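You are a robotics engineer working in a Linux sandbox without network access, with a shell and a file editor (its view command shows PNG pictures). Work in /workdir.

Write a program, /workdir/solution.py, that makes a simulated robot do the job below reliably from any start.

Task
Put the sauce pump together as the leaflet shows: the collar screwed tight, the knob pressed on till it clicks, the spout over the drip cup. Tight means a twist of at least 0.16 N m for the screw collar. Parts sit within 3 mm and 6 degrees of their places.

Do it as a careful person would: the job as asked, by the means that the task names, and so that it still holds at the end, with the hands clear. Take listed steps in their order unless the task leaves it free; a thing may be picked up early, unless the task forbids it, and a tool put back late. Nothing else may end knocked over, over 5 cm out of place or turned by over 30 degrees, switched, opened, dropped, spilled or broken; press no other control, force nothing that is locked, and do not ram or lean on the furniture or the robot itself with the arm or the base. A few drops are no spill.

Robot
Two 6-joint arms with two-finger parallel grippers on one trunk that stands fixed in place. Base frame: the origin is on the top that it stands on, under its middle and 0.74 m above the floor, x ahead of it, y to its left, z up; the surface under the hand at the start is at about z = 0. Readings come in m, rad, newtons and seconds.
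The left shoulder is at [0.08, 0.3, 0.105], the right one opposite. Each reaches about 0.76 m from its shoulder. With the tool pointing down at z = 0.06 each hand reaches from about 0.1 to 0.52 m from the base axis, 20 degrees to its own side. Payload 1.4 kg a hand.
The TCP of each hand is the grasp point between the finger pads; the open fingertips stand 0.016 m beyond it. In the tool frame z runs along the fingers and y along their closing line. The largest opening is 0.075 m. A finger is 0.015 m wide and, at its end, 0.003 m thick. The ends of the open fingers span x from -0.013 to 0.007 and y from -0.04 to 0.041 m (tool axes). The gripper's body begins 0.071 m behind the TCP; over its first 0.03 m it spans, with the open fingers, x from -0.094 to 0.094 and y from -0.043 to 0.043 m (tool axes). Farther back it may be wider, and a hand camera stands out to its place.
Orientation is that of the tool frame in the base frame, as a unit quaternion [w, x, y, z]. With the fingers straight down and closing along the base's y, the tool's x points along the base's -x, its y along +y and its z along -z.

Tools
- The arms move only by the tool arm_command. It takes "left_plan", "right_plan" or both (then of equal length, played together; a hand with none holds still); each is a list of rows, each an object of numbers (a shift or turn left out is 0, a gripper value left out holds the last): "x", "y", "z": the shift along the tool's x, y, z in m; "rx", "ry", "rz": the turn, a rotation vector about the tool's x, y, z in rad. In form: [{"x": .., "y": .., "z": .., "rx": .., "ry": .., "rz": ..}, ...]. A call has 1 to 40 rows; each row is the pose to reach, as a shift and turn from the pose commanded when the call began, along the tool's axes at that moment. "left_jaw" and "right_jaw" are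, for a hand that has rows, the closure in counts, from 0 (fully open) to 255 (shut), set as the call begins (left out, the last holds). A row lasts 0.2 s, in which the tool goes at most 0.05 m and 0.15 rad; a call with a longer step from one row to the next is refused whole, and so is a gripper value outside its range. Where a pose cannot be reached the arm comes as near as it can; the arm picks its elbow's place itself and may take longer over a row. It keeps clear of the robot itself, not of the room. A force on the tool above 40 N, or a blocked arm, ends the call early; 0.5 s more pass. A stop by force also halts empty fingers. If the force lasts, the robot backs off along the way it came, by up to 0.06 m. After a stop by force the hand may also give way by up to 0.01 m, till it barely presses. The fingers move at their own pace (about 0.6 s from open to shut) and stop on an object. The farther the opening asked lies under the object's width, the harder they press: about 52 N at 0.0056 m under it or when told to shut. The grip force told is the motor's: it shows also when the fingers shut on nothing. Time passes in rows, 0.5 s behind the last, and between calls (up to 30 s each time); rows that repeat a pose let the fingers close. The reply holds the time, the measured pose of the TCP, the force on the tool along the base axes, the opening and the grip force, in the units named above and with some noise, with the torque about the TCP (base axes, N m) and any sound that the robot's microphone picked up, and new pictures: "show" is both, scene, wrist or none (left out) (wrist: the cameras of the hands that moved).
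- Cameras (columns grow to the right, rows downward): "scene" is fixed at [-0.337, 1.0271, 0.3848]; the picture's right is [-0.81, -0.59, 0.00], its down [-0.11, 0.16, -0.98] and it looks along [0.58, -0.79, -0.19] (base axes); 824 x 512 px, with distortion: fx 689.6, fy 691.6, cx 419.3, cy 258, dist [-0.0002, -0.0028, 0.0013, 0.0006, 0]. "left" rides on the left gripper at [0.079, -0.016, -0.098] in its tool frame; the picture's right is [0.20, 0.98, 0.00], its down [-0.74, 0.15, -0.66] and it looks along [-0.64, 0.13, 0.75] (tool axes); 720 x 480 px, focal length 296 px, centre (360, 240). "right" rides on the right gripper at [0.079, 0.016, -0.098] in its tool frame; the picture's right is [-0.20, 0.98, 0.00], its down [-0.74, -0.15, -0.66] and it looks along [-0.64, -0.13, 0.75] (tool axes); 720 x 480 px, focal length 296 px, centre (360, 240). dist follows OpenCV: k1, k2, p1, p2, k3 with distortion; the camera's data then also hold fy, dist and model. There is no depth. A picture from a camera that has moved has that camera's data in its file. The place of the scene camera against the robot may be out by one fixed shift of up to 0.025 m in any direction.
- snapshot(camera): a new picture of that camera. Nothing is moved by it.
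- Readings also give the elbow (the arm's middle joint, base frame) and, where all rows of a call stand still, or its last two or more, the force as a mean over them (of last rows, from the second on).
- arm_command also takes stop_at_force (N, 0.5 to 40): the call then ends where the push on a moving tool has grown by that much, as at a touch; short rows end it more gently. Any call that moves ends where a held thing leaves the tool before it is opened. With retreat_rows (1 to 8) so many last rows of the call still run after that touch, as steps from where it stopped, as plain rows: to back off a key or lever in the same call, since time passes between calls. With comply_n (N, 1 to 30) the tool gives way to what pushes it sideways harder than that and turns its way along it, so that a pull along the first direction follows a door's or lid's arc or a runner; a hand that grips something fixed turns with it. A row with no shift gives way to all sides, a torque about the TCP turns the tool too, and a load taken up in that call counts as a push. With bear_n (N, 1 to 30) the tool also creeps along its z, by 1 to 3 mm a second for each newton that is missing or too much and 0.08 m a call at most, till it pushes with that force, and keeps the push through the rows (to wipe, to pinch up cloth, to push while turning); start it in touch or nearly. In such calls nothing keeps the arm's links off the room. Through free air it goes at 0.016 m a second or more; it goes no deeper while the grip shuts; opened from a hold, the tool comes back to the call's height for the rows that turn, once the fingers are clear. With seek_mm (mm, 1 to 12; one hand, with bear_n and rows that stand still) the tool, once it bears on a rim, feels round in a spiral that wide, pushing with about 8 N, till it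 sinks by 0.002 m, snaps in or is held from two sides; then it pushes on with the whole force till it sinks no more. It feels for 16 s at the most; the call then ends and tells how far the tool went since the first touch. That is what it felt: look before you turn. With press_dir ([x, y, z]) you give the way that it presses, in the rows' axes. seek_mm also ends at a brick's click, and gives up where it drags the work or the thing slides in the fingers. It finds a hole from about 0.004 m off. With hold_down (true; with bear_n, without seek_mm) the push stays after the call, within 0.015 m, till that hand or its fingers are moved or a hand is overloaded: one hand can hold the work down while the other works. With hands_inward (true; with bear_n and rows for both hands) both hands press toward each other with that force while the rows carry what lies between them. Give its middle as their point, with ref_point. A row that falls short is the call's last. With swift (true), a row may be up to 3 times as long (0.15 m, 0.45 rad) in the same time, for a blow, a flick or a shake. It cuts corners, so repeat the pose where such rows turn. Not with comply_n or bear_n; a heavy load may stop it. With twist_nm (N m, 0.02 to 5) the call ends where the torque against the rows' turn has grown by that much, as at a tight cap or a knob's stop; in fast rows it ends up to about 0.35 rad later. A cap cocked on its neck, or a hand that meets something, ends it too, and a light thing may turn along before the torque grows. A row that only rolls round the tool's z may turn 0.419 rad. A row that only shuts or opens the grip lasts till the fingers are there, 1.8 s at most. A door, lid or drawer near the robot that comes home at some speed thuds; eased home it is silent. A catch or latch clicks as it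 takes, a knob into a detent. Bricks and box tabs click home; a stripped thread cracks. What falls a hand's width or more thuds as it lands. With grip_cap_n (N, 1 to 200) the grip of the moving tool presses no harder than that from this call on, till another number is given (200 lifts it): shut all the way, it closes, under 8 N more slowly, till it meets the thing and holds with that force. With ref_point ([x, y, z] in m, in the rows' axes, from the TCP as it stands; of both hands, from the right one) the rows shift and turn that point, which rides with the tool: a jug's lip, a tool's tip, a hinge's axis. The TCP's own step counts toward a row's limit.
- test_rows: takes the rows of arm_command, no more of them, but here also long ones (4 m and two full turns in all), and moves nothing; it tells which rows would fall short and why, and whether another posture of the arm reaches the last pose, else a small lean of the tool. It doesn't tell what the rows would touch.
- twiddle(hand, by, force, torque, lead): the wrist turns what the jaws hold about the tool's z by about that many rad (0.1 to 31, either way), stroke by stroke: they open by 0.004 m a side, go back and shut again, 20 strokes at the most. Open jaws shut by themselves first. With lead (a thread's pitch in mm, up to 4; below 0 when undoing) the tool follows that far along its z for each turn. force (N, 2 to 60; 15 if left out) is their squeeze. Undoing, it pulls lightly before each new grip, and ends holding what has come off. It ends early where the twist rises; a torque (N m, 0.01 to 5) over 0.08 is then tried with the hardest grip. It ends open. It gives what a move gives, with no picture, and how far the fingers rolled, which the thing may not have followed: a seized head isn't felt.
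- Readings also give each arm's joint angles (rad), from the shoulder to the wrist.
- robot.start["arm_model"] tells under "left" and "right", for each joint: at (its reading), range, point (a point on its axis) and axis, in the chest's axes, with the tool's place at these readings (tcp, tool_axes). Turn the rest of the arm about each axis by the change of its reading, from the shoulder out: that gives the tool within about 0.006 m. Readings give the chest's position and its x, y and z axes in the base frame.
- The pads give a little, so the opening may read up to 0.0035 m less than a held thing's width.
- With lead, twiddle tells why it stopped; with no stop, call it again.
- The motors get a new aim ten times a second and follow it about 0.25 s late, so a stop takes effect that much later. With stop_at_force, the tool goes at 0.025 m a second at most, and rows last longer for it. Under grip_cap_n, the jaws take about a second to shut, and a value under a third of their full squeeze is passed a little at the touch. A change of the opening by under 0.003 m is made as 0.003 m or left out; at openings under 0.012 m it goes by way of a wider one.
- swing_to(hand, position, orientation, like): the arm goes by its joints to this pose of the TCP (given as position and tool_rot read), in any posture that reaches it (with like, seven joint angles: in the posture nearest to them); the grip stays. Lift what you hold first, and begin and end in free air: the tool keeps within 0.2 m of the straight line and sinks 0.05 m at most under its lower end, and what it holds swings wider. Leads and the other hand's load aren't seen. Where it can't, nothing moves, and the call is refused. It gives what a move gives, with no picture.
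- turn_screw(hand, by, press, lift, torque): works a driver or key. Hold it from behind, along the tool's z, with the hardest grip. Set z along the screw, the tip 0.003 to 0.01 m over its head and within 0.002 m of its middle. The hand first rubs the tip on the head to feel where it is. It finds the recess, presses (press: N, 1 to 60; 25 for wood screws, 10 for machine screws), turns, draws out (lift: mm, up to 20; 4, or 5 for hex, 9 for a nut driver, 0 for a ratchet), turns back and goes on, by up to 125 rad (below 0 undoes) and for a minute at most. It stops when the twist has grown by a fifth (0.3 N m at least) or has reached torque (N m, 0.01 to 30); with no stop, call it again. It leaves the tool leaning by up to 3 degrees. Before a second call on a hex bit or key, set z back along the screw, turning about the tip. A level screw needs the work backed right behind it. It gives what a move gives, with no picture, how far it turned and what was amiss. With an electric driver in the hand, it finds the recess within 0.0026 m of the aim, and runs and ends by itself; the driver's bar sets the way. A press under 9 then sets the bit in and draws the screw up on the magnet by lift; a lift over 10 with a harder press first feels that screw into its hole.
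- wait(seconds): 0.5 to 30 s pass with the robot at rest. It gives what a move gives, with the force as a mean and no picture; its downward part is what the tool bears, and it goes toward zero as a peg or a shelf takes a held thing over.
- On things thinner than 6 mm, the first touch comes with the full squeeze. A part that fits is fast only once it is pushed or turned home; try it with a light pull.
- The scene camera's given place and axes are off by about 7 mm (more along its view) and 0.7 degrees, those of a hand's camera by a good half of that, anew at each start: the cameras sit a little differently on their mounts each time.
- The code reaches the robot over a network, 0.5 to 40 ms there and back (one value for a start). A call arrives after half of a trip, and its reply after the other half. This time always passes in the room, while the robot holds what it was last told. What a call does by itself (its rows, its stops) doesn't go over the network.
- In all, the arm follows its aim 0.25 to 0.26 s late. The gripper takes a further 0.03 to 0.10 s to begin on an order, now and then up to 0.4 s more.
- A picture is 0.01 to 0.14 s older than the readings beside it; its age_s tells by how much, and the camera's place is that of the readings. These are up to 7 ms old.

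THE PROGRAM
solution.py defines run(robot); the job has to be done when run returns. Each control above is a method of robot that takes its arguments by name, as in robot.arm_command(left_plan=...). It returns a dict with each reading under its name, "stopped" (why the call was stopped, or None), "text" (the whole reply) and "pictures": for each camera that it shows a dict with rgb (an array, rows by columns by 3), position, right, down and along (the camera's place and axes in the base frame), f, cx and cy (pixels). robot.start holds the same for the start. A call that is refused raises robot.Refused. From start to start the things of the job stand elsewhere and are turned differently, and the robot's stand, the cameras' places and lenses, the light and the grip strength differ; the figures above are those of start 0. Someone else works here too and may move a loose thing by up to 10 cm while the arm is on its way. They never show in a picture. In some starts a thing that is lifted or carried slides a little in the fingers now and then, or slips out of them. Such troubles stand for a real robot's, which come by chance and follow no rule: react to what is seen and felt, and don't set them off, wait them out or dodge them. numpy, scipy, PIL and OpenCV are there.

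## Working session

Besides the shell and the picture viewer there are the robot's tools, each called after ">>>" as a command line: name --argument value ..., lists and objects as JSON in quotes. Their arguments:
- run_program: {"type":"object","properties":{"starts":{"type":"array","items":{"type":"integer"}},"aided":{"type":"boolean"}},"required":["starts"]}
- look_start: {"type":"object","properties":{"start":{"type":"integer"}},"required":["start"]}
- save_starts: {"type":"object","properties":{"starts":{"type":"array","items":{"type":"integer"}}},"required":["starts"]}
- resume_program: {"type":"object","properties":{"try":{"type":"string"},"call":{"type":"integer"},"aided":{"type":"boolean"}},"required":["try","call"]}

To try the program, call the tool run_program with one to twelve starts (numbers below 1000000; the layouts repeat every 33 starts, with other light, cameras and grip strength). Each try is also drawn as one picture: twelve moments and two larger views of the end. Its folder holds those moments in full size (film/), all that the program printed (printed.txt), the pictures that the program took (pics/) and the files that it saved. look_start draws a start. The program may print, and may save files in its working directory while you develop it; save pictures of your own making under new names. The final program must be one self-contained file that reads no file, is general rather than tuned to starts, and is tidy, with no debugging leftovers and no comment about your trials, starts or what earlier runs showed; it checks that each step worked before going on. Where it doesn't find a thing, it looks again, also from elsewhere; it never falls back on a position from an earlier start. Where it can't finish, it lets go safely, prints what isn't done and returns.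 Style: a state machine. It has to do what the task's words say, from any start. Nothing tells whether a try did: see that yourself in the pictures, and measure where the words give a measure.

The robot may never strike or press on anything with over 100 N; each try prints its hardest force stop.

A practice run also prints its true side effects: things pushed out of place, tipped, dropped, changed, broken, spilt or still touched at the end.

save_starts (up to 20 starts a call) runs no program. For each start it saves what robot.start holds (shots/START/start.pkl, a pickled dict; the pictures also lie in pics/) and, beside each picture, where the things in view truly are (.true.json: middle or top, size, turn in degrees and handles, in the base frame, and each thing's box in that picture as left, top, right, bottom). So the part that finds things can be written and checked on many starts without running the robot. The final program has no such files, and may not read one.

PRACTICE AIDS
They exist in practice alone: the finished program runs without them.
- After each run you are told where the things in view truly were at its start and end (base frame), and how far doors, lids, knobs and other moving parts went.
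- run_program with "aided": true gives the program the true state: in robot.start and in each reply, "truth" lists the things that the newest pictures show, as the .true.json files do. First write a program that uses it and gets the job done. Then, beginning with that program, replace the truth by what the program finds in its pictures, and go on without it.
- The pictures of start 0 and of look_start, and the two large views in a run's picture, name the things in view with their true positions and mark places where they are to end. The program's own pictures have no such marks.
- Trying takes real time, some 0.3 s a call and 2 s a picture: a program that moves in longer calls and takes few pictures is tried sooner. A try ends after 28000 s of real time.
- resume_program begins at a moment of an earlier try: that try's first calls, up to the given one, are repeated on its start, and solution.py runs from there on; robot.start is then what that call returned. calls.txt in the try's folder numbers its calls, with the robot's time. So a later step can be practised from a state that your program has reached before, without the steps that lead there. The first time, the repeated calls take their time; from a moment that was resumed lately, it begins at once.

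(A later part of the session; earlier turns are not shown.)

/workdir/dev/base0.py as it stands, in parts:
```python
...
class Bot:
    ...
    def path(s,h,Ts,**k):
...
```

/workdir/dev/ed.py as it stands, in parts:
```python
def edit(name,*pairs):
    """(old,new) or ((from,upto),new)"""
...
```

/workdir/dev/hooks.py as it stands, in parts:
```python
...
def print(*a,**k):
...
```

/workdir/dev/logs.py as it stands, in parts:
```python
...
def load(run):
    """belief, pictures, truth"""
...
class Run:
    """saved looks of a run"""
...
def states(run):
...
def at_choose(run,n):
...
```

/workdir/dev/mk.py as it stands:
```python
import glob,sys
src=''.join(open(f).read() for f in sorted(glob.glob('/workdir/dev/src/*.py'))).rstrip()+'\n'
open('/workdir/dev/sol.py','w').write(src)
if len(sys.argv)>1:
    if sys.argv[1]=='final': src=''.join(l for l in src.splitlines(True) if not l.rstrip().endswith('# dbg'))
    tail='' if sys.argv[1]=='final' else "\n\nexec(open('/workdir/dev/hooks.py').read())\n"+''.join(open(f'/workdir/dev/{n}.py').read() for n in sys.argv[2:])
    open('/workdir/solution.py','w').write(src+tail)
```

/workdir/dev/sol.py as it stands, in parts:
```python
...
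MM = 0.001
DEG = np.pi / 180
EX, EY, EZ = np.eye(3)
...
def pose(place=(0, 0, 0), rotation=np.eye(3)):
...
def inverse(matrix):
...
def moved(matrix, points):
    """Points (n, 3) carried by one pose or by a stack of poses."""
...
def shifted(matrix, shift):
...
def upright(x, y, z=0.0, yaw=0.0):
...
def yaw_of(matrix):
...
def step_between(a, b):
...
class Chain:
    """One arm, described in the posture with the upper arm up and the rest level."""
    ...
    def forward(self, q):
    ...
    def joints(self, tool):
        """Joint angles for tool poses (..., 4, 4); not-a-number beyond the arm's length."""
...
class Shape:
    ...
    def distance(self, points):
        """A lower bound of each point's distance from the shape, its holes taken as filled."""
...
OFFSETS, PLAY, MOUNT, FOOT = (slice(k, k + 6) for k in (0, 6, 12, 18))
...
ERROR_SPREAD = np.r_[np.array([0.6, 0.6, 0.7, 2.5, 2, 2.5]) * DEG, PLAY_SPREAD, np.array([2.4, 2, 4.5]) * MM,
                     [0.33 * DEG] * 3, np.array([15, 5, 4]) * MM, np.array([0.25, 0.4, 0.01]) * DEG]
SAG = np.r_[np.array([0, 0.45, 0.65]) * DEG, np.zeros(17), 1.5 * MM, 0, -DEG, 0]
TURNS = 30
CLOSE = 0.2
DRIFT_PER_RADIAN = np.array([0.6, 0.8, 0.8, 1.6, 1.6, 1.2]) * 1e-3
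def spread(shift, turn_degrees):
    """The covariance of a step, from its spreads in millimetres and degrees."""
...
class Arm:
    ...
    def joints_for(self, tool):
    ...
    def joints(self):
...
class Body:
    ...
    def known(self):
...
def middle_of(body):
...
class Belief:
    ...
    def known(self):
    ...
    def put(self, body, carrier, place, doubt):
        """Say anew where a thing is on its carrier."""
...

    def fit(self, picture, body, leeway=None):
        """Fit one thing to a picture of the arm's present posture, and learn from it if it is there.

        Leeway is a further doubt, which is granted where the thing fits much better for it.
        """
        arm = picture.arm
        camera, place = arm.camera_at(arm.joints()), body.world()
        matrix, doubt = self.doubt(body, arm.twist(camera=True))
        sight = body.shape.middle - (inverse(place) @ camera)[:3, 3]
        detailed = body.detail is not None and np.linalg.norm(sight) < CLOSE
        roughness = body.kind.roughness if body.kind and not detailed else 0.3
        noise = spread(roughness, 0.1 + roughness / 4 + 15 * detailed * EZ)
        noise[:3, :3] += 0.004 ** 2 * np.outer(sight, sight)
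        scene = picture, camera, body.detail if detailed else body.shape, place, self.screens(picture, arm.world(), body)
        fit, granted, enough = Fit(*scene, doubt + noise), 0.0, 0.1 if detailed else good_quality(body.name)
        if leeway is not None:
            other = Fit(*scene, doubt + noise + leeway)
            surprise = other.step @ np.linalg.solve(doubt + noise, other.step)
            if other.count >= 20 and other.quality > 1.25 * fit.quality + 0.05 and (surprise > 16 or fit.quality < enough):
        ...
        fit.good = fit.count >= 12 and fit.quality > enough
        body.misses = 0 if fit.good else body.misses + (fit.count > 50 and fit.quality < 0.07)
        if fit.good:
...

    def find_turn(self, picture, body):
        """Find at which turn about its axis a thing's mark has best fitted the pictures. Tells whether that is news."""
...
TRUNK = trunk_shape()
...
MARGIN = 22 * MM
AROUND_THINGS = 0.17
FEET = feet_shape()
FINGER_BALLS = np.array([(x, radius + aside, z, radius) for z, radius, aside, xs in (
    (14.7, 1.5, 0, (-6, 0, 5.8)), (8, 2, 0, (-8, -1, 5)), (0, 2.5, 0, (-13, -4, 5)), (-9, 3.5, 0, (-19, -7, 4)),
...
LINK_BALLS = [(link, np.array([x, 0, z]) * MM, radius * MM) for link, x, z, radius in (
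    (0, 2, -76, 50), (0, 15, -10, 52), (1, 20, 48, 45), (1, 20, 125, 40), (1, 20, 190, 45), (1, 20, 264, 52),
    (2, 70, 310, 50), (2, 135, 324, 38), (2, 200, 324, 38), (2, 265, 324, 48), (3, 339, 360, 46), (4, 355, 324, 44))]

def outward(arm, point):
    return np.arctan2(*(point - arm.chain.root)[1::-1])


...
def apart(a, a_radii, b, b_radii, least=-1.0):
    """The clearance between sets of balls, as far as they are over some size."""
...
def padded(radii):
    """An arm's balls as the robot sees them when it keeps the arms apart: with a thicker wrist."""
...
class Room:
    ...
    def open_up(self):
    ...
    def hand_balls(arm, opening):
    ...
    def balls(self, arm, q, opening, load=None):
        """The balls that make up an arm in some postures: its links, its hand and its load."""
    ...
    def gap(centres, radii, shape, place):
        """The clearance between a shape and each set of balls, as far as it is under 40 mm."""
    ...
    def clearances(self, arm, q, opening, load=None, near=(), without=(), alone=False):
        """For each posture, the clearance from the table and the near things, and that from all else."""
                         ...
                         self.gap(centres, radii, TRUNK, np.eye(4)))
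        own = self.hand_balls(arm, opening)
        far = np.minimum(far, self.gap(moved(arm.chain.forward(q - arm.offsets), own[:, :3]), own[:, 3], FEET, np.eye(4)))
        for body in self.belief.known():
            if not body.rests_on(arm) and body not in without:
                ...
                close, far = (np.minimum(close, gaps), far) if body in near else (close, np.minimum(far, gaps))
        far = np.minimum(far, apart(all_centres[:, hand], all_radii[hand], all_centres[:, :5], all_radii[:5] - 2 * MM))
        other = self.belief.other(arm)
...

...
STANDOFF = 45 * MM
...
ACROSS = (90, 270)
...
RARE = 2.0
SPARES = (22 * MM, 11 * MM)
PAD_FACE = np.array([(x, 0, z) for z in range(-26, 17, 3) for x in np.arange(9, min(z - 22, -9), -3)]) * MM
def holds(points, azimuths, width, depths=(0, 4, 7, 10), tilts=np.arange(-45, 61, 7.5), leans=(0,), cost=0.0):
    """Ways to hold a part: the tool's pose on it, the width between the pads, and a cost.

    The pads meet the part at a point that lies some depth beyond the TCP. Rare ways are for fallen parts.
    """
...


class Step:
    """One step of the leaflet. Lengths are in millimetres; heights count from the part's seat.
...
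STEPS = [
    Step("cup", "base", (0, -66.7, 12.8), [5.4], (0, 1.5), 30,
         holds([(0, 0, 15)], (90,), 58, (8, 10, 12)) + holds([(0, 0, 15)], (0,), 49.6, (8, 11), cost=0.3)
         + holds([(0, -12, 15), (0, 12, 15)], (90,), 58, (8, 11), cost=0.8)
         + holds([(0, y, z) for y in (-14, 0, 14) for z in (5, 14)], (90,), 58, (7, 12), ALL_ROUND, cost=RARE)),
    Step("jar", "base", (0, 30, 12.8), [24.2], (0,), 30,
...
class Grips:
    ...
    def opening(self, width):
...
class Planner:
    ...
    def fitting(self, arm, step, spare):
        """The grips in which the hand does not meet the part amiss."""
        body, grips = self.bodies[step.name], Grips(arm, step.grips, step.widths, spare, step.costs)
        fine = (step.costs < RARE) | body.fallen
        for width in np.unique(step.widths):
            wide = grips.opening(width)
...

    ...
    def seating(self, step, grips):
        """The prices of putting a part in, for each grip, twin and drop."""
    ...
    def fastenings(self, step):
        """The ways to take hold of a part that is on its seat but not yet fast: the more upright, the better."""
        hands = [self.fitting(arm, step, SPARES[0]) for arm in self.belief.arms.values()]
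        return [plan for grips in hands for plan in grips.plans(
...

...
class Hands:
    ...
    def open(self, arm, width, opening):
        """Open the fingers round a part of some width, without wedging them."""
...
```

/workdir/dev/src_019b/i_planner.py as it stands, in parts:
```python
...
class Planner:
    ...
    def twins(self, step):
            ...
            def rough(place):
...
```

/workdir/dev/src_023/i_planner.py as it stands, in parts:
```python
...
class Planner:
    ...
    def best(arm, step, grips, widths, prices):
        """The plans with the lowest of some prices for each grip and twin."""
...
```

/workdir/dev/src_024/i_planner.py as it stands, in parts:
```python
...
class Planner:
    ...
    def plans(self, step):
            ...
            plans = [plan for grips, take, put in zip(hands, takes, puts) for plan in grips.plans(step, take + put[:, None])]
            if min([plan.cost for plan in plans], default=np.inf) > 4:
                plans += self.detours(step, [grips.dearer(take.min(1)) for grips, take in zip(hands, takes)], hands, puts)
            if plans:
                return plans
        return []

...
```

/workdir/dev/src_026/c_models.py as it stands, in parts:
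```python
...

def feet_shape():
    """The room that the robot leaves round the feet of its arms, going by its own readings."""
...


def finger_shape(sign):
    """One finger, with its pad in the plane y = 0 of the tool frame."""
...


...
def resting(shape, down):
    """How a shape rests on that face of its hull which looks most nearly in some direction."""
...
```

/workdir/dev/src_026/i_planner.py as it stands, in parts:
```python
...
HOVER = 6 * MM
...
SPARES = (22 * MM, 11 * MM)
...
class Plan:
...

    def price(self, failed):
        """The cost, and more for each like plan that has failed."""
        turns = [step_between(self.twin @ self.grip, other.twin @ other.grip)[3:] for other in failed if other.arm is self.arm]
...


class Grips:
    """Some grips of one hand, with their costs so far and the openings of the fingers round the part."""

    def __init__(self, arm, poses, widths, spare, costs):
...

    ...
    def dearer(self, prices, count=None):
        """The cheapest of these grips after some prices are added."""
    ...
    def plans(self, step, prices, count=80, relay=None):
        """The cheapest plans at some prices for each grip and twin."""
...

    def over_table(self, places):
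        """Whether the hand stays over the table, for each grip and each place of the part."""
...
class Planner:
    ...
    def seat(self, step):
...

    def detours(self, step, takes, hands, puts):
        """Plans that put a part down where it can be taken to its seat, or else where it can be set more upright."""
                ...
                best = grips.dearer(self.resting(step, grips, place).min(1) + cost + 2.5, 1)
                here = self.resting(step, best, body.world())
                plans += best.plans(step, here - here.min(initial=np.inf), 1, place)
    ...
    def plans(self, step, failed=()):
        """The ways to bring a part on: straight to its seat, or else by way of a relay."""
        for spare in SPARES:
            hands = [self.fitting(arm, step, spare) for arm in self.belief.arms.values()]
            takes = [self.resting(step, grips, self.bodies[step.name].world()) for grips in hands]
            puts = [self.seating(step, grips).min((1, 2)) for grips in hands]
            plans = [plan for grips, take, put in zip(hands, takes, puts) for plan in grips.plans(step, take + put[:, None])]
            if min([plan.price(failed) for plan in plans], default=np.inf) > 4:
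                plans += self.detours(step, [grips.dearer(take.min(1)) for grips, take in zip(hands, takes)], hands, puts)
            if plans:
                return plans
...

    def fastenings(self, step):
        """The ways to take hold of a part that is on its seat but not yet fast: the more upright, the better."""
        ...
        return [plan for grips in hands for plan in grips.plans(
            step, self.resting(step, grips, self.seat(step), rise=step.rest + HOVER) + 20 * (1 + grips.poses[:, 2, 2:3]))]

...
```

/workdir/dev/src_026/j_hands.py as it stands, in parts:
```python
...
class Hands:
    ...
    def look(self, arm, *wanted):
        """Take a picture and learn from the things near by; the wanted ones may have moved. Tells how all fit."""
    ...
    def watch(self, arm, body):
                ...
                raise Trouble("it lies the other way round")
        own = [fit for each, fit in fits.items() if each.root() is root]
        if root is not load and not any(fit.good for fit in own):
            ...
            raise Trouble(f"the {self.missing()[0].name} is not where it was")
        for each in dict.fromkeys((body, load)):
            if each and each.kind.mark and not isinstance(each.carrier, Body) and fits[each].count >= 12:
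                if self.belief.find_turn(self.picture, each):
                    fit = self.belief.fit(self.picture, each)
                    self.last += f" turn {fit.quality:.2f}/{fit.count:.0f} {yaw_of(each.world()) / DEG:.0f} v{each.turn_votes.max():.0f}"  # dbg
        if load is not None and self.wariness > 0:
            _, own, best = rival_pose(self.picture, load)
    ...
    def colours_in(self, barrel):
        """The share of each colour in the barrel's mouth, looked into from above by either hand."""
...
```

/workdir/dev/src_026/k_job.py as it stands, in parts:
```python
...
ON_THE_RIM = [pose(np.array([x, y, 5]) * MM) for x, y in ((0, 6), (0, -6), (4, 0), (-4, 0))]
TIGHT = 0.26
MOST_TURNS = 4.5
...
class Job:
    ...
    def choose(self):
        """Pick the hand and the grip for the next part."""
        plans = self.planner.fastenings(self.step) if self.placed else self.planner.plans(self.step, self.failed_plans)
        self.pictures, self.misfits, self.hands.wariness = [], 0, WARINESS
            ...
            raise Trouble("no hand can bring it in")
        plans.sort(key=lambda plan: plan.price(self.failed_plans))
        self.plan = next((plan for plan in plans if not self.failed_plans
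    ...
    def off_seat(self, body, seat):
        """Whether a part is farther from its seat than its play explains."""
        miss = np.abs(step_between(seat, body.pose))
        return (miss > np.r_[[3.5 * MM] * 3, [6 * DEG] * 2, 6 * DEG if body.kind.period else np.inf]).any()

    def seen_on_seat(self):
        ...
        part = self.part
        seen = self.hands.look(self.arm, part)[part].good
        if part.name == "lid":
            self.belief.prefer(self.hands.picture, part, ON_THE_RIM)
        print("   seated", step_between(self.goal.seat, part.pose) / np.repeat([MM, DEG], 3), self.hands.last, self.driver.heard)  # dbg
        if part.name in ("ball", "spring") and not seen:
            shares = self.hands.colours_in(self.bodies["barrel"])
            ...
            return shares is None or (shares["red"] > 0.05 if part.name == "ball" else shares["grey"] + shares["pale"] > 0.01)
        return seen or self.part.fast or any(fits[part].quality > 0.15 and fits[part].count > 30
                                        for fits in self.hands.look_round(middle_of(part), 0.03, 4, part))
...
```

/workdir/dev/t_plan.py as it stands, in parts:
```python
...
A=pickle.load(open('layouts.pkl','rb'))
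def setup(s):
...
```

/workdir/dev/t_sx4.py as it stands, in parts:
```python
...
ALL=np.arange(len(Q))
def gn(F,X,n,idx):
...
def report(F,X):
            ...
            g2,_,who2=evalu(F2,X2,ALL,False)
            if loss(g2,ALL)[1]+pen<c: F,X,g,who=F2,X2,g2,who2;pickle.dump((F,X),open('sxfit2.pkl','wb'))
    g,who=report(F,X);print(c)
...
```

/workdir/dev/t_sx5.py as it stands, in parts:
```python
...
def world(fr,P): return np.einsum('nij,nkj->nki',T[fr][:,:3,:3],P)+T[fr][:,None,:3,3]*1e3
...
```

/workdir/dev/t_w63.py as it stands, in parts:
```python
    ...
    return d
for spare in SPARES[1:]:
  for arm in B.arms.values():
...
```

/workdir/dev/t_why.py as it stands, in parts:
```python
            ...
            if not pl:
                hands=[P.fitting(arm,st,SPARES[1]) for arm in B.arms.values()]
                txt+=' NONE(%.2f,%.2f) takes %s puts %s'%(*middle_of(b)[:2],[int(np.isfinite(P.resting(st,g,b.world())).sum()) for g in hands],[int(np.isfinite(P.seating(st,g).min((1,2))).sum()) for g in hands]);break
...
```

```bash
cd /workdir/dev; export OMP_NUM_THREADS=1; cat > t_sx6.py <<'E'
from t_sx4 import *
F,X=pickle.load(open('sxfit2.pkl','rb'));keep=[k for k in range(len(F)) if F[k]!='wm']
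F=[F[k] for k in keep]+['wm']*5;X=np.r_[X[keep],[[x,200,45,x,400,45,9] for x in (27,93)],[[27,y,45,93,y,45,9] for y in (200,400)],[[60,225,20,60,375,20,34]]]
g,who=report(F,X);idx=np.flatnonzero((ALL<nh)|(g<14));X,c=gn(F,X,60,idx);X=X.round();g,who=report(F,X);print(c)
for k in sorted(range(len(F)),key=lambda k:str(F[k])): print((F[k],X[k].astype(int).tolist()),',',(who[:nh]==k).any(1).sum())
E
python t_sx6.py; python - <<'E'
from logs import *
R=Run('026_start61');print(np.percentile([x[4][3][1][3] for x in R.looks.values()],[5,50,95],axis=0)*1e3)
E
```

```text
770 6287
hit [-13.1 -10.1  -3.2  -0.1   2.    5.   16.3] free [-12.4  -7.6  -4.1]
hit [-7.1 -3.9 -1.8  0.3  2.   4.8 17.8] free [-3.5 -1.   1.1]
1776.3249358749526
(0, [-4, -33, -24, 25, -2, -2, 40]) , 174
(1, [13, 20, 2, 30, -34, 257, 32]) , 47
(1, [23, 4, 37, -56, 22, 184, 41]) , 154
(3, [331, -10, 305, 335, -7, 393, 30]) , 17
('f', [-1, 12, -53, -43, 14, -71, 17]) , 95
('f', [-6, 2, 14, -55, 9, -40, 5]) , 113
('f', [-6, -1, -22, -85, 16, -62, 15]) , 140
('f', [6, 1, 13, 4, 24, -70, 5]) , 147
('t', [81, -26, -103, 90, -26, -115, 10]) , 98
('t', [95, -13, -110, 84, -12, -98, 9]) , 160
('w', [-10, 5, 18, -2, -1, 73, 35]) , 34
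('w', [-13, -1, 114, -141, 7, 532, 20]) , 33
('w', [6, 13, 22, 13, -10, 20, 41]) , 30
('wm', [23, 209, 50, 26, 389, 51, 4]) , 45
('wm', [92, 215, 45, 89, 383, 45, 11]) , 76
('wm', [46, 197, 46, 76, 199, 46, 9]) , 80
('wm', [39, 398, 47, 73, 401, 47, 8]) , 80
('wm', [64, 228, 20, 59, 374, 20, 36]) , 17
[[-4.14 -5.93 -4.38 -5.86 -4.45 -5.31]
 [-0.48 -1.28 -0.14 -1.88  0.88  0.7 ]
 [ 2.72  4.88  6.01  4.66  3.76  7.24]]
```

```bash
cd /workdir/dev; export OMP_NUM_THREADS=1; cat > x.py <<'E'
from ed import edit
edit('c_models',(('def feet_shape():','def finger_shape(sign):'),''))
edit('h_room',
('FEET = feet_shape()\n',''),
('''

def outward(arm, point):''','''
# The robot refuses poses in which these rods meet (two ends and a radius each, for the left arm).
LEFT = Chain("left")
FINGER_RODS = [(6, 1, 13, 4, 24, -70, 5), (-6, 2, 14, -55, 9, -40, 5), (-6, -1, -22, -85, 16, -62, 15),
               (-1, 12, -53, -43, 14, -71, 17)]
CAMERA_RODS = [(81, -26, -103, 90, -26, -115, 10), (95, -13, -110, 84, -12, -98, 9)]
WRIST_RODS = [(331, -10, 305, 335, -7, 393, 30)]
SHOULDER_RODS = [(-4, -33, -24, 25, -2, -2, 40)]
UPPER_ARM_RODS = [(13, 20, 2, 30, -34, 257, 32), (23, 4, 37, -56, 22, 184, 41)]
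TRUNK_RODS = [(6, 13, 22, 13, -10, 20, 41), (-10, 5, 18, -2, -1, 73, 35), (-13, -1, 114, -141, 7, 532, 20)]
FOOT_RODS = [(23, 209, 50, 26, 389, 51, 4), (92, 215, 45, 89, 383, 45, 11), (46, 197, 46, 76, 199, 46, 9),
             (39, 398, 47, 73, 401, 47, 8), (64, 228, 20, 59, 374, 20, 36)]


def mirrored(rods):
    return np.r_[rods, np.multiply(rods, [1, -1, 1, 1, -1, 1, 1])]


def placed_rods(*groups):
    """The starts, spans and radii of groups of rods, each at its places."""
    starts, ends = (np.concatenate([moved(places, np.array(rods)[:, part] * MM) for places, rods in groups], axis=1)
                    for part in (slice(0, 3), slice(3, 6)))
    return starts, ends - starts, np.concatenate([np.array(rods)[:, 6] * MM for _, rods in groups])


def own_gap(readings, opening):
    """For each posture, the room that the robot sees between the hand and its own body."""
    links = [link @ pose(LEFT.root) for link in LEFT.links(readings)]
    fingers = mirrored(FINGER_RODS + opening / 2 / MM * np.array([0, 1, 0, 0, 1, 0, 0]))
    a, u, a_radii = placed_rods((LEFT.forward(readings), np.r_[fingers, CAMERA_RODS]), (links[3], WRIST_RODS))
    b, v, b_radii = placed_rods((links[0], SHOULDER_RODS), (links[1], UPPER_ARM_RODS),
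                                (np.broadcast_to(np.eye(4), links[0].shape), np.r_[TRUNK_RODS, mirrored(FOOT_RODS)]))
    w, u, v = a[:, :, None] - b[:, None], u[:, :, None], v[:, None]
    uu, uv, vv, uw, vw, ww = (np.einsum("...i,...i", *pair) for pair in ((u, u), (u, v), (v, v), (u, w), (v, w), (w, w)))
    t = np.clip((uv * np.clip((uv * vw - vv * uw) / (uu * vv - uv ** 2 + 1e-15), 0, 1) + vw) / vv, 0, 1)
    s = np.clip((uv * t - uw) / uu, 0, 1)
    squares = ww + s * (s * uu + 2 * uw - 2 * t * uv) + t * (t * vv - 2 * vw)
    return (np.sqrt(np.abs(squares)) - a_radii[:, None] - b_radii).min((1, 2))


def outward(arm, point):'''),
('''        own = self.hand_balls(arm, opening)
        far = np.minimum(far, self.gap(moved(arm.chain.forward(q - arm.offsets), own[:, :3]), own[:, 3], FEET, np.eye(4)))
''','''        far = np.minimum(far, 1.5 * own_gap(q - arm.offsets, opening))
'''),
('all_radii[:5] - 2 * MM','all_radii[:5] - 12 * MM'))
edit('i_planner',
(('''
    def price(self, failed):''','''

class Grips:'''),''),
('''    def over_table(self, places):''','''    def shunned(self, step, failed):
        """What each grip costs more with each twin, for the plans of this hand that have failed and the more for like ones."""
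        rotations, prices = step.twins[:, :3, :3] @ self.poses[:, None, :3, :3], 0.0
        for plan in failed:
            cosines = ((rotations * (plan.twin @ plan.grip)[:3, :3]).sum((2, 3)) - 1) / 2
            prices += (plan.arm is self.arm) * (0.5 + (cosines > np.cos(20 * DEG)))
        return prices

    def over_table(self, places):'''),
('def detours(self, step, takes, hands, puts):','def detours(self, step, takes, hands, puts, failed):'),
('here = self.resting(step, best, body.world())','here = self.resting(step, best, body.world()) + best.shunned(step, failed)'),
('takes = [self.resting(step, grips, self.bodies[step.name].world()) for grips in hands]','takes = [self.resting(step, grips, place) + grips.shunned(step, failed) for grips in hands]'),
('''        for spare in SPARES:
''','''        place = self.bodies[step.name].world()
        for spare in SPARES:
'''),
('''            if min([plan.price(failed) for plan in plans], default=np.inf) > 4:
                plans += self.detours(step, [grips.dearer(take.min(1)) for grips, take in zip(hands, takes)], hands, puts)
''','''            if min([plan.cost for plan in plans], default=np.inf) > 4:
                takes = [grips.dearer(take.min(1)) for grips, take in zip(hands, takes)]
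                plans += self.detours(step, takes, hands, puts, failed)
'''),
('def fastenings(self, step):','def fastenings(self, step, failed=()):'),
('''            step, self.resting(step, grips, self.seat(step), rise=step.rest + HOVER) + 20 * (1 + grips.poses[:, 2, 2:3]))]''',
'''            step, self.resting(step, grips, self.seat(step), rise=step.rest + HOVER) + grips.shunned(step, failed)
            + 20 * (1 + grips.poses[:, 2, 2:3]))]'''))
edit('k_job',
('plans = self.planner.fastenings(self.step) if self.placed else self.planner.plans(self.step, self.failed_plans)',
 'plans = (self.planner.fastenings if self.placed else self.planner.plans)(self.step, self.failed_plans)'),
('plans.sort(key=lambda plan: plan.price(self.failed_plans))','plans.sort(key=lambda plan: plan.cost)'),
('''        seen = self.hands.look(self.arm, part)[part].good
        if part.name == "lid":''','''        if part.name in HIDDEN:
            shares = self.hands.colours_in(self.bodies["barrel"])
            print("   peek", shares and {k: round(float(v), 2) for k, v in shares.items()}, self.hands.last)  # dbg
            return shares is None or (shares["red"] > 0.05 if part.name == "ball" else shares["grey"] + shares["pale"] > 0.01)
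        seen = self.hands.look(self.arm, part)[part].good
        if part.name == "lid":'''),
(('''        if part.name in ("ball", "spring") and not seen:''','''        return seen or self.part.fast'''),''),
('''        """Whether a part is farther from its seat than its play explains."""
        miss = np.abs(step_between(seat, body.pose))
''','''        """Whether a part that can be seen is farther from its seat than its play explains."""
        miss = np.abs(step_between(seat, body.pose)) * (body.name not in HIDDEN)
'''),
('TIGHT = 0.26','HIDDEN = ("ball", "spring")\nTIGHT = 0.26'))
edit('e_belief',('CLOSE = 0.2','CLOSE = 0.23'),
('def fit(self, picture, body, leeway=None):','def fit(self, picture, body, leeway=None, plain=False):'),
('detailed = body.detail is not None and np.linalg.norm(sight) < CLOSE','detailed = not plain and body.detail is not None and np.linalg.norm(sight) < CLOSE'),
('''        body.misses = 0 if fit.good''','''        if detailed and not fit.good and body.carrier is None:
            return self.fit(picture, body, leeway, plain=True)
        body.misses = 0 if fit.good'''))
edit('j_hands',
(('''        for each in dict.fromkeys((body, load)):''','''        if load is not None and self.wariness > 0:'''),''),
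('''        own = [fit for each, fit in fits.items()''','''        for each in dict.fromkeys((body, load)):
            if each and each.kind.mark and not isinstance(each.carrier, Body) and fits[each].count >= 12:
                if (fits[each].good or each is load or not each.kind.period) and self.belief.find_turn(self.picture, each):
                    fits[each] = self.belief.fit(self.picture, each)
                    self.last += f" turn {fits[each].quality:.2f}/{fits[each].count:.0f} {yaw_of(each.world()) / DEG:.0f} v{each.turn_votes.max():.0f}"  # dbg
        own = [fit for each, fit in fits.items()'''))
E
cat ed.py; python x.py; python mk.py; sed -n '/def watch/,/def examine/p' src/j_hands.py; sed -n '/def seen_on_seat/,/def check/p' src/k_job.py;  sed -n '/^class Plan:/,/^class Grips/p' src/i_planner.py; sed -n '/^KINDS/,$p' src/c_models.py
```

```text
def edit(name,*pairs):
    """(old,new) or ((from,upto),new)"""
    p=f'/workdir/dev/src/{name}.py';s=open(p).read()
    for a,b in pairs:
        if isinstance(a,tuple):
            i=s.index(a[0]);j=s.index(a[1],i) if a[1] else len(s);s=s[:i]+b+s[j:]
        else:
            assert s.count(a)==1,(name,a,s.count(a));s=s.replace(a,b)
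    open(p,'w').write(s)
    def watch(self, arm, body):
        """Look, and make sure that a thing, its loose neighbours and the load are where they are thought to be."""
        root, load = body.root(), self.belief.held(arm)
        fits = self.look(arm, body)
        if body.fallen and body.carrier is None and body.name in ("collar", "knob"):
            if self.belief.prefer(self.picture, body, [pose(2 * body.shape.middle, about(EX, np.pi))]):
                raise Trouble("it lies the other way round")
        for each in dict.fromkeys((body, load)):
            if each and each.kind.mark and not isinstance(each.carrier, Body) and fits[each].count >= 12:
                if (fits[each].good or each is load or not each.kind.period) and self.belief.find_turn(self.picture, each):
                    fits[each] = self.belief.fit(self.picture, each)
                    self.last += f" turn {fits[each].quality:.2f}/{fits[each].count:.0f} {yaw_of(each.world()) / DEG:.0f} v{each.turn_votes.max():.0f}"  # dbg
        own = [fit for each, fit in fits.items() if each.root() is root]
        if root is not load and not any(fit.good for fit in own):
            if sum(fit.count for fit in own) < 15 + 60 * (root.name == "base"):
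                raise NoWay(f"the {body.name} is out of sight from there")
            root.misses = 2
        if self.missing():
            raise Trouble(f"the {self.missing()[0].name} is not where it was")
        if load is not None and self.wariness > 0:
            _, own, best = rival_pose(self.picture, load)
            self.last += f" hold {own:.2f}/{best:.2f}"  # dbg
            if own < self.wariness * best:
                print("   ", self.last)  # dbg
                raise Trouble("it seems to have slid in the fingers")

    def examine(self, arm):
    def seen_on_seat(self):
        """Whether the part shows on its seat; the ball and the spring show only down the barrel."""
        part = self.part
        if part.name in HIDDEN:
            shares = self.hands.colours_in(self.bodies["barrel"])
            print("   peek", shares and {k: round(float(v), 2) for k, v in shares.items()}, self.hands.last)  # dbg
            return shares is None or (shares["red"] > 0.05 if part.name == "ball" else shares["grey"] + shares["pale"] > 0.01)
        seen = self.hands.look(self.arm, part)[part].good
        if part.name == "lid":
            self.belief.prefer(self.hands.picture, part, ON_THE_RIM)
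        print("   seated", step_between(self.goal.seat, part.pose) / np.repeat([MM, DEG], 3), self.hands.last, self.driver.heard)  # dbg
        return seen or self.part.fast or any(fits[part].quality > 0.15 and fits[part].count > 30
                                        for fits in self.hands.look_round(middle_of(part), 0.03, 4, part))

    def check(self):
class Plan:
    """One carry: the hand, its grip on the part, the part's twin pose that it takes hold of, and the open width."""

    def __init__(self, cost, arm, grip, width, opening, twin, relay):
        self.cost, self.arm, self.grip, self.twin, self.relay = cost, arm, grip, twin, relay
        self.width, self.opening = width, opening


class Grips:
KINDS = {
    "holder": Kind(holder_shape(), "teal", [(x, y, 6) for x in (-85, -35, 35, 90) for y in (-22, 22)], 360,
                   decks=[(200, 70, 0, 8)]),
    "lid": Kind(lid_shape(), "black", [(x, y, 12) for x in (-22, 22) for y in (-48, 0, 48)], 360,
                decks=[(58, 120, 0, 14)]),
    "base": Kind(base_shape(), "grey", [(0, y, 12) for y in (-70, 0, 70)], 360,
                 decks=[(110, 210, 0, 12), (68, 60, -66.7, 18.2), (68, 130, 30, 37)]),
    "leaflet": Kind(leaflet_shape(), "printed", [(x, z * 0.577 - 97, z) for x in range(-175, 180, 25) for z in (45, 125)],
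                    360, roughness=5.0),
    "knob": Kind(knob_shape(), "red", [(12, 0, 22), (-12, 0, 22), (0, 12, 22), (0, -12, 22)], 0,
                 [(0, 1, -0.5), SIDE, TOP]),
    "ring": Kind(bush_shape(12.9, 13.5, 0), "yellow", [(8, 0, 9), (-8, 0, 9), (0, 8, 9), (0, -8, 9)], 0, [SIDE]),
    "ball": Kind(ball_shape(), "red", [(0, 0, 8)], 0),
    "cup": Kind(cup_shape(), "black", [(x, y, 10) for x in (-19, 19) for y in (-15, 15)], 180, [SIDE, TOP]),
    "collar": Kind(bush_shape(21, 17.4, 10.8), "black", [(12, 0, 12), (-12, 0, 12), (0, 12, 12), (0, -12, 12)], 0,
                   [SIDE, TOP]),
    "jar": Kind(jar_shape(), "pale", [(0, y, 50) for y in (-40, 0, 40)], 180),
    "spout": Kind(spout_shape(), "grey", [(0, 0, 88), (0, -32, 132)], 360, [(1, 0, 0.17), (-1, 0, 0.17)]),
    "barrel": Kind(barrel_shape(), "grey", [(0, 0, 20), (0, 0, 60)], 90, [(0, 1, -0.1)], mark=key_shape()),
    "plunger": Kind(plunger_shape(), "grey", [(0, 0, 7), (0, 0, 40), (0, 0, 70)], 0, [(0, 1, 0.1)]),
    "spring": Kind(spring_shape(), "wiry", [(0, 0, z) for z in (8, 23, 39, 54)], 0, [SIDE], roughness=0.8,
                   mark=coil_shape(0)),
}
SOCKET = np.array([75.4, 10.2, 8]) * MM
```

```bash
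cd /workdir/dev; export OMP_NUM_THREADS=1; cat > t_w63b.py <<'E'
from logs import *
S=pickle.load(open('sx.pkl','rb'))
print(np.percentile([own_gap(((s[3][-1]+s[4])/2)[None],s[1])[0] for s in S if s[4] is not None and 'body' in s[5]],[1,10,50,90,99])/MM)
q=np.tile(S[0][3][0],(600,1));t=time.time();own_gap(q,.05);print('600:',time.time()-t)
for run,n,name in (('026_start63',317,'ball'),('026_start61',146,'lid')):
    R,B,room,P,st=at_choose(run,n);step=[s for s in STEPS if s.name==name][0];failed=[]
    t=time.time();room.clearances(B.arms['left'],q,.05);print('clear',time.time()-t)
    for k in range(4):
        t=time.time();pl=sorted(P.plans(step,failed),key=lambda p:p.cost)
        if not pl: print('NONE');break
        p=pl[0];g=B.bodies[name].world()@p.twin@p.grip;qq=p.arm.joints_for(np.array([g,g@pose(-STANDOFF*EZ)]))
        print(run,len(pl),p.arm.side,'%.1f'%p.cost,'tilt',round(np.arccos(-g[2,2])/DEG),p.relay is not None,own_gap(qq-p.arm.offsets,p.opening)/MM,qq[0],p.opening,'%.1fs'%(time.time()-t));failed.append(p)
E
python t_w63b.py
```

```text
[-4.54 -1.83  0.22  2.    4.56]
600: 0.012566804885864258
clear 0.11806821823120117
026_start63 10 right 13.3 tilt 30 False [ 4.45 13.64] [-0.89 -0.06  2.56  1.14  1.38  0.38] 0.0266 2.5s
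026_start63 10 right 14.8 tilt 30 False [ 4.45 13.64] [-0.89 -0.06  2.56  1.14  1.38  0.38] 0.0266 2.5s
026_start63 10 right 16.3 tilt 30 False [ 4.45 13.64] [-0.89 -0.06  2.56  1.14  1.38  0.38] 0.0266 2.3s
026_start63 10 right 17.8 tilt 30 False [ 4.45 13.64] [-0.89 -0.06  2.56  1.14  1.38  0.38] 0.0266 2.3s
clear 0.08692789077758789
NONE
```

```bash
cd /workdir/dev; export OMP_NUM_THREADS=1; cat > x.py <<'E'
from ed import edit
edit('i_planner',
('''    Step("lid", "jar", (0, 0, 92), [8], (0, 2, 3.5, 5), 40, holds([(0, 0, 11)], ACROSS, 58, (10, 11.5, 13))),
''','''    Step("lid", "jar", (0, 0, 92), [8], (0, 2, 3.5, 5), 40,
         holds([(0, 0, 11)], ACROSS, 58, (10, 11.5, 13))
         + holds([(0, -22, 11), (0, 22, 11)], ACROSS, 58, (10, 12), cost=1.5)
         + holds([(0, -44, 11), (0, 44, 11)], ACROSS, 58, (10, 12), cost=3)),
'''),
('fine = (step.costs < RARE) | body.fallen','fine = ~step.rare | body.fallen'))
E
grep -n "RARE" src/*.py | cut -c1-60; sed -n '/def lid_shape/,/^def /p' src/c_models.py
```

```text
src/i_planner.py:13:RARE = 2.0
src/i_planner.py:63:         + holds([(0, y, z) for y in (-1
src/i_planner.py:70:         + holds([(0, 0, 40), (0, 0, 62)
src/i_planner.py:75:         + holds([(0, 0, 55), (0, 0, 43)
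src/i_planner.py:79:         + holds([(0, 0, z) for z in (25
src/i_planner.py:83:         + holds([(0, 0, 5), (0, 0, 11)]
src/i_planner.py:87:         + holds([(0, 0, 7)], ROUND, 25.
src/i_planner.py:89:         holds([(0, 0, 18.5)], ROUND, 39
src/i_planner.py:90:         + holds([(0, 0, 4.5)], ROUND, 2
src/i_planner.py:96:         + holds([(0, 0, 35), (0, 0, 60)
src/i_planner.py:97:         + holds([(0, -36, 132)], ACROSS
src/i_planner.py:237:        fine = (step.costs < RARE) | bo
def lid_shape():
    shape = Shape()
    shape.box(58, 120, 8, 14)
    shape.box(49.7, 111.5, 0, 8, edges="low side")
    shape.box(34.8, 34.8, 0, 14, y=22, sign=-1, edges="low high")
    shape.box(17.7, 17.7, 0, 14, y=-34, sign=-1, edges="low high")
    return shape.done()


def barrel_shape():
```

```bash
cd /workdir/dev; export OMP_NUM_THREADS=1; cat > x.py <<'E'
from ed import edit
edit('i_planner',
('''    Step("lid", "jar", (0, 0, 92), [8], (0, 2, 3.5, 5), 40, holds([(0, 0, 11)], ACROSS, 58, (10, 11.5, 13))),
''','''    Step("lid", "jar", (0, 0, 92), [8], (0, 2, 3.5, 5), 40,
         holds([(0, 0, 11)], ACROSS, 58, (10, 11.5, 13))
         + holds([(0, y, 11) for y in (-24, 24)], ACROSS, 58, (10, 12), cost=RARE)
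         + holds([(0, y, 11) for y in (-46, 46)], ACROSS, 58, (10, 12), cost=RARE + 1)),
'''),
('SPARES = (22 * MM, 11 * MM)','ROOMY, SNUG = 22 * MM, 11 * MM'),
('Rare ways are for fallen parts.','Rare ways are for fallen or hemmed-in parts.'),
('''        """The grips in which the hand does not meet the part amiss."""
        body, grips = self.bodies[step.name], Grips(arm, step.grips, step.widths, spare, step.costs)
        fine = (step.costs < RARE) | body.fallen
''','''        """The grips in which the hand, opened by some spare width, does not meet the part amiss."""
        body, grips = self.bodies[step.name], Grips(arm, step.grips, step.widths, spare, step.costs + (spare == SNUG))
        fine = (step.costs < RARE) | body.fallen | (spare == SNUG)
'''),
(('''        place = self.bodies[step.name].world()
        for spare in SPARES:''','''    def fastenings('''),
'''        place, plans = self.bodies[step.name].world(), []
        for spare in (ROOMY, SNUG):
            hands = [self.fitting(arm, step, spare) for arm in self.belief.arms.values()]
            takes = [self.resting(step, grips, place) + grips.shunned(step, failed) for grips in hands]
            puts = [self.seating(step, grips).min((1, 2)) for grips in hands]
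            plans += [plan for grips, take, put in zip(hands, takes, puts) for plan in grips.plans(step, take + put[:, None])]
            if all(plan.cost > 4 for plan in plans):
                takes = [grips.dearer(take.min(1)) for grips, take in zip(hands, takes)]
                plans += self.detours(step, takes, hands, puts, failed)
            if any(plan.cost < 9 for plan in plans):
                break
        return plans

'''),
('self.fitting(arm, step, SPARES[0])','self.fitting(arm, step, ROOMY)'))
E
python x.py; python mk.py; grep -n SPARES src/*.py; sed -i 's/SPARES\[1\]/SNUG/; s/SPARES\[1:\]/(SNUG,)/; s/in SPARES/in (ROOMY,SNUG)/' t_*.py; python t_w63b.py
```

```text
[-4.54 -1.83  0.22  2.    4.56]
600: 0.01092839241027832
clear 0.10637950897216797
026_start63 10 right 14.3 tilt 30 False [ 4.45 13.64] [-0.89 -0.06  2.56  1.14  1.38  0.38] 0.0266 2.4s
026_start63 10 right 15.8 tilt 30 False [ 4.45 13.64] [-0.89 -0.06  2.56  1.14  1.38  0.38] 0.0266 2.4s
026_start63 10 right 17.3 tilt 30 False [ 4.45 13.64] [-0.89 -0.06  2.56  1.14  1.38  0.38] 0.0266 2.4s
026_start63 10 right 18.8 tilt 30 False [ 4.45 13.64] [-0.89 -0.06  2.56  1.14  1.38  0.38] 0.0266 2.4s
clear 0.08991837501525879
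026_start61 18 right 5.4 tilt 15 False [ 9.95 15.19] [ 1.28 -0.4   2.54  0.88  1.79  1.04] 0.069 1.4s
026_start61 19 right 6.9 tilt 15 False [ 9.95 15.19] [ 1.28 -0.4   2.54  0.88  1.79  1.04] 0.069 1.4s
026_start61 17 right 8.4 tilt 15 False [ 9.95 15.19] [ 1.28 -0.4   2.54  0.88  1.79  1.04] 0.069 1.4s
026_start61 17 right 9.9 tilt 15 False [ 9.95 15.19] [ 1.28 -0.4   2.54  0.88  1.79  1.04] 0.069 1.4s
```

```bash
cd /workdir/dev; export OMP_NUM_THREADS=1; cat > x.py <<'E'
from ed import edit
edit('i_planner',('(0.5 + (cosines > np.cos(20 * DEG)))','(0.5 + (cosines > np.cos(20 * DEG)) + (cosines > np.cos(4 * DEG)))'))
E
python x.py; python mk.py
cat > t_mc.py <<'E'
from t_plan import *
seed=int(sys.argv[1])
for s in map(int,sys.argv[2:]):
    rng=np.random.default_rng(s+100*seed);B,R,P=setup(s);out=[];t=time.time()
    for a in B.arms.values(): a.error[OFFSETS]=SAG[OFFSETS]+rng.normal(size=6)*ERROR_SPREAD[OFFSETS]
    for st in STEPS:
        b=B.bodies[st.name]
        if b.known() and (st.name!='spout' or B.bodies['holder'].known()):
            p0=b.world()
            for k in range(60 if st.name!='spout' and seed else 0):
                a=rng.uniform(0,6.3);p=shifted(p0,rng.uniform(.04,.1)*np.array([np.cos(a),np.sin(a),0]));pts=moved(p,np.concatenate(b.shape.hulls))
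                if .05<p[0,3]<.5 and min(sh.distance(moved(inverse(w),pts)).min() for sh,w in [(o.shape,o.world()) for o in B.known() if o is not b]+[(TRUNK,np.eye(4))])>.03: b.pose=p;R.open_up();break
            pl=sorted(P.plans(st),key=lambda p:p.cost)
            if not pl or pl[0].cost>7: out.append('%s(%.2f,%.2f) %s'%(st.name,*middle_of(b)[:2],'%s%.0f%s'%(pl[0].arm.side[0],pl[0].cost,'*'*(pl[0].relay is not None)) if pl else 'NONE'))
        B.put(b,B.bodies[st.carrier],st.seat,spread(1,1))
    print(s,'%ds'%(time.time()-t),' | '.join(out),flush=True)
E
(timeout 560 python t_mc.py 0 $(seq 0 31) > /tmp/mc0.txt 2>&1 &  timeout 560 python t_mc.py 1 $(seq 0 31) > /tmp/mc1.txt 2>&1; wait); grep '(' /tmp/mc0.txt; tail -1 /tmp/mc0.txt; echo; grep '(' /tmp/mc1.txt; tail -1 /tmp/mc1.txt
```

```text
0 10s spout(0.39,-0.23) r8*
6 9s cup(0.17,0.27) l10*
14 10s cup(0.16,0.34) NONE
31 12s 

0 11s spout(0.39,-0.23) r7*
6 8s cup(0.16,0.31) NONE
10 10s spout(0.38,-0.29) r8*
22 8s spring(0.49,-0.42) r9
24 6s jar(0.48,0.57) NONE
28 8s cup(0.24,0.06) l8*
31 7s 
```

```bash
cd /workdir/dev; export OMP_NUM_THREADS=1; cat > t_why3.py <<'E'
from t_plan import *
def why(B,room,b,arm,q,op):
    c,r=room.balls(arm,q,op);h=slice(len(LINK_BALLS),None);o=B.other(arm)
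    oc,orr=room.balls(o,o.joints()[None],o.opening)
    d=dict(own=1.5*own_gap(q-arm.offsets,op),trunk=room.gap(c[:,5:],r[5:],TRUNK,np.eye(4)),self=apart(c[:,h],r[h],c[:,:5],r[:5]-12*MM),
      other=apart(c[:,5:],padded(r)[5:],oc[:,:2],padded(orr)[:2],5*MM),table=(c[:,5:,2]-r[5:]).min(1)+.001,fence=MARGIN-((c[:,5:,:2]@room.fence[:,:2].T+room.fence[:,2]).max(2)+r[5:]).max(1))
    for x in B.known():
        if x is not b: d[x.name]=room.gap(c[:,5:],r[5:],x.shape,x.world())
    return d
def explain(B,room,P,step,top=6):
  b=B.bodies[step.name]
  for arm in B.arms.values():
    g=P.fitting(arm,step,SNUG);rough=P.resting(step,g,b.world(),False);put=P.seating(step,g).min((1,2));take=P.resting(step,g,b.world())
    i,j=np.nonzero(np.isfinite(rough));tools=b.world()@step.twins[j]@g.poses[i]
    print(arm.side,len(g.poses),'rough',len(i),'takes',np.isfinite(take).sum(),'puts',np.isfinite(put).sum(),arm.offsets/DEG)
    if not len(i): continue
    rise=P.rise(step,b.world());stages=[tools,shifted(tools,rise/2*EZ),shifted(tools,rise*EZ),tools@pose(-STANDOFF/2*EZ),tools@pose(-STANDOFF*EZ)]
    D=[why(B,room,b,arm,arm.joints_for(t),g.opening(g.widths.max())) for t in stages];names=list(D[0]);A=np.array([[d[k] for k in names] for d in D]);q=arm.joints_for(tools)
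    for k in np.argsort(-A.min((0,1)))[:top]:
        m=A[:,:,k].min(0);print('  ',[(names[x],round(m[x]/MM),int(A[:,x,k].argmin())) for x in np.argsort(m)[:3]],q[k],round(np.arccos(-tools[k,2,2])/DEG),round(rough[i[k],j[k]],1),'w%.0f'%(g.widths[i[k]]/MM),'put %.1f'%put[i[k]])
if __name__=='__main__':
  for s in (14,6):
    rng=np.random.default_rng(s);B,R,P=setup(s)
    for a in B.arms.values(): a.error[OFFSETS]=SAG[OFFSETS]+rng.normal(size=6)*ERROR_SPREAD[OFFSETS]
    print(s,{x.name:(middle_of(x)[:2]/MM).round().tolist()+[round(yaw_of(x.world())/DEG)] for x in B.known() if x.name in('cup','jar','lid','barrel','base')})
    explain(B,R,P,STEPS[0])
E
python t_why3.py; sed -n '/def cup_shape/,/^def /p' src/c_models.py
```

```text
14 {'lid': [403.0, 366.0, -149], 'base': [292.0, 187.0, -91], 'cup': [157.0, 338.0, -36], 'jar': [516.0, 499.0, -82], 'barrel': [188.0, 479.0, 94]}
left 711 rough 158 takes 0 puts 83 [ 0.42 -0.14 -0.45 -7.31 -0.71  3.12]
   [('base', -3, 0), ('own', -1, 2), ('table', 8, 0)] [ 0.21  0.23  2.36  1.18  1.82 -0.34] 38 2.1 w50 put inf
   [('base', -6, 0), ('own', -2, 2), ('table', 6, 0)] [ 0.21  0.23  2.37  1.17  1.82 -0.34] 38 1.8 w50 put inf
   [('own', -10, 2), ('base', 5, 0), ('table', 8, 0)] [ 0.18  0.09  2.41  1.14  1.79 -0.39] 30 1.0 w50 put inf
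   [('own', -10, 2), ('base', 2, 0), ('table', 6, 0)] [ 0.18  0.09  2.42  1.12  1.79 -0.4 ] 30 0.8 w50 put inf
   [('barrel', -11, 0), ('own', -9, 0), ('table', 7, 0)] [-0.62 -0.24  2.5   1.02  1.54  0.32] 8 0.0 w58 put 0.2
   [('barrel', -12, 0), ('own', -9, 0), ('table', 10, 0)] [-0.62 -0.24  2.49  1.03  1.54  0.32] 8 0.0 w58 put 0.1
right 711 rough 14 takes 0 puts 4 [ 0.02  0.76  1.37 -2.21  5.3  -2.19]
   [('other', -48, 3), ('own', -47, 0), ('trunk', -3, 0)] [1.52 1.01 0.95 0.35 2.   0.39] 52 2.1 w58 put inf
   [('own', -49, 0), ('other', -48, 3), ('trunk', -4, 0)] [1.51 1.02 0.94 0.35 2.   0.39] 52 2.1 w58 put inf
   [('other', -49, 3), ('own', -45, 0), ('trunk', -3, 0)] [1.52 1.   0.97 0.35 2.01 0.39] 52 2.0 w58 put inf
   [('other', -49, 2), ('own', -44, 0), ('trunk', -2, 0)] [1.52 1.   0.97 0.35 2.01 0.39] 52 2.0 w58 put inf
   [('own', -51, 0), ('other', -48, 3), ('trunk', -6, 0)] [1.51 1.03 0.94 0.35 2.   0.39] 52 2.1 w58 put inf
   [('own', -53, 0), ('other', -49, 4), ('trunk', -2, 0)] [1.5  1.07 0.84 0.4  2.   0.38] 52 2.9 w58 put inf
6 {'lid': [399.0, 221.0, 150], 'base': [354.0, 32.0, 104], 'cup': [173.0, 270.0, 85], 'jar': [281.0, 381.0, -31], 'barrel': [267.0, 183.0, 78]}
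left 711 rough 187 takes 2 puts 63 [ 0.63  1.52 -1.14 -0.34  2.03  3.38]
   [('own', -2, 1), ('plunger', 1, 0), ('table', 8, 0)] [ 1.    0.    2.48  1.09  1.87 -0.6 ] 30 0.4 w50 put inf
   [('own', -3, 1), ('plunger', -2, 0), ('table', 6, 0)] [ 0.99  0.01  2.49  1.07  1.87 -0.61] 30 0.4 w50 put inf
   [('own', -5, 2), ('table', 6, 0), ('barrel', 10, 2)] [ 0.92 -0.14  2.53  1.05  1.82 -0.7 ] 23 0.3 w50 put inf
   [('own', -5, 2), ('table', 9, 0), ('barrel', 10, 3)] [ 0.93 -0.14  2.52  1.07  1.82 -0.69] 23 0.3 w50 put inf
   [('jar', -10, 0), ('barrel', -9, 4), ('table', 4, 0)] [0.16 0.42 2.12 1.27 1.52 0.06] 38 1.1 w58 put inf
   [('jar', -11, 2), ('barrel', -10, 1), ('own', -3, 0)] [ 0.18 -0.    2.35  1.07  1.54  0.09] 15 0.1 w58 put inf
right 711 rough 8 takes 0 puts 40 [ 0.39  1.35  0.85  1.38  0.36 -2.68]
   [('other', -3, 0), ('table', 5, 0), ('barrel', 10, 3)] [ 1.35  0.67  1.6  -0.04  1.45 -0.07] 52 1.5 w50 put inf
   [('other', -4, 0), ('table', 3, 0), ('barrel', 10, 3)] [ 1.35  0.68  1.59 -0.04  1.46 -0.07] 52 1.5 w50 put inf
   [('other', -8, 0), ('table', 8, 0), ('barrel', 9, 3)] [ 1.35  0.73  1.4   0.23  1.47 -0.08] 45 0.9 w50 put inf
   [('other', -9, 0), ('table', 6, 0), ('barrel', 10, 3)] [ 1.36  0.74  1.39  0.23  1.47 -0.08] 45 0.9 w50 put inf
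   [('other', -11, 0), ('table', 8, 0), ('barrel', 12, 3)] [ 1.36  0.83  1.15  0.51  1.48 -0.09] 38 0.6 w50 put inf
   [('other', -12, 0), ('table', 6, 0), ('barrel', 12, 3)] [ 1.36  0.84  1.14  0.51  1.48 -0.09] 38 0.7 w50 put inf
def cup_shape():
    shape = Shape()
    shape.box(58, 49.6, 0, 19.6, corner=5.5, blunt=(2.7, 0.8))
    shape.box(54.2, 45.8, 3, 19.6, sign=-1, corner=3.2, blunt=(0, 0.8), edges="high")
    return shape.done()


def jar_shape():
```

```bash
cd /workdir/dev; export OMP_NUM_THREADS=1; cat > t_mc2.py <<'E'
from t_plan import *
O=[]
for d in sorted(glob.glob('/workdir/runs/02[56]_start*')):
    try: st=states(os.path.basename(d))[1]
    except Exception: continue
    O+=[e[OFFSETS] for e in st['B'][1]]
O=np.array(O)
if sys.argv[1]=='0': print(len(O),O.mean(0)/DEG,O.std(0)/DEG,SAG[OFFSETS]/DEG,ERROR_SPREAD[OFFSETS]/DEG)
extra={30:{'ball':(142.7,-306.7)}}
for s,name in [(6,'cup'),(14,'cup'),(28,'lid'),(30,'ball'),(30,'barrel'),(0,'spout')][int(sys.argv[1])::2]:
    out=[]
    for k in range(14):
        rng=np.random.default_rng(k);B,R,P=setup(s)
        for n,p in extra.get(s,{}).items(): B.put(B.bodies[n],None,upright(p[0]*MM,p[1]*MM,0,0),spread(1,1))
        for a in B.arms.values(): a.error[OFFSETS]=O[rng.integers(len(O))]
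        for st in STEPS:
            if st.name==name: break
            B.put(B.bodies[st.name],B.bodies[st.carrier],st.seat,spread(1,1))
        pl=sorted(P.plans(st),key=lambda p:p.cost);out.append('%s%.0f%s'%(pl[0].arm.side[0],pl[0].cost,'*'*(pl[0].relay is not None)) if pl else 'NONE')
    print(s,name,*out,flush=True)
E
(timeout 560 python t_mc2.py 0 > /tmp/mc0.txt 2>&1 &  timeout 560 python t_mc2.py 1 > /tmp/mc1.txt 2>&1; wait); cat /tmp/mc0.txt /tmp/mc1.txt
```

```text
30 [ 0.04  0.73  0.14  0.88  0.26 -0.13] [0.43 0.45 0.52 2.36 1.   1.67] [0.   0.45 0.65 0.   0.   0.  ] [0.6 0.6 0.7 2.5 2.  2.5]
6 cup l6* NONE l6* l13* l6* l8* l6* l6* l6* l8* l6* l8* l6* l6*
28 lid r9* l6* r5 l9* r6* r7 r5 r4 r5 r5 r6* r6 r5 r5
30 barrel r1 r1 r1 r2 r1 r1 r1 r1 r1 r1 r1 r1 r1 r1
14 cup l2 NONE l2 l10 l2 l2 l2 l2 l2 l2 l2 l3 l2 l2
30 ball r4 r4 r4 NONE r4 r9 r4 r4 r4 r4 r4 r5 r4 r4
0 spout r7* r7* r7* r8* r7* r7* r7* r7* r7* r7* r7* r7* r7* r7*
```

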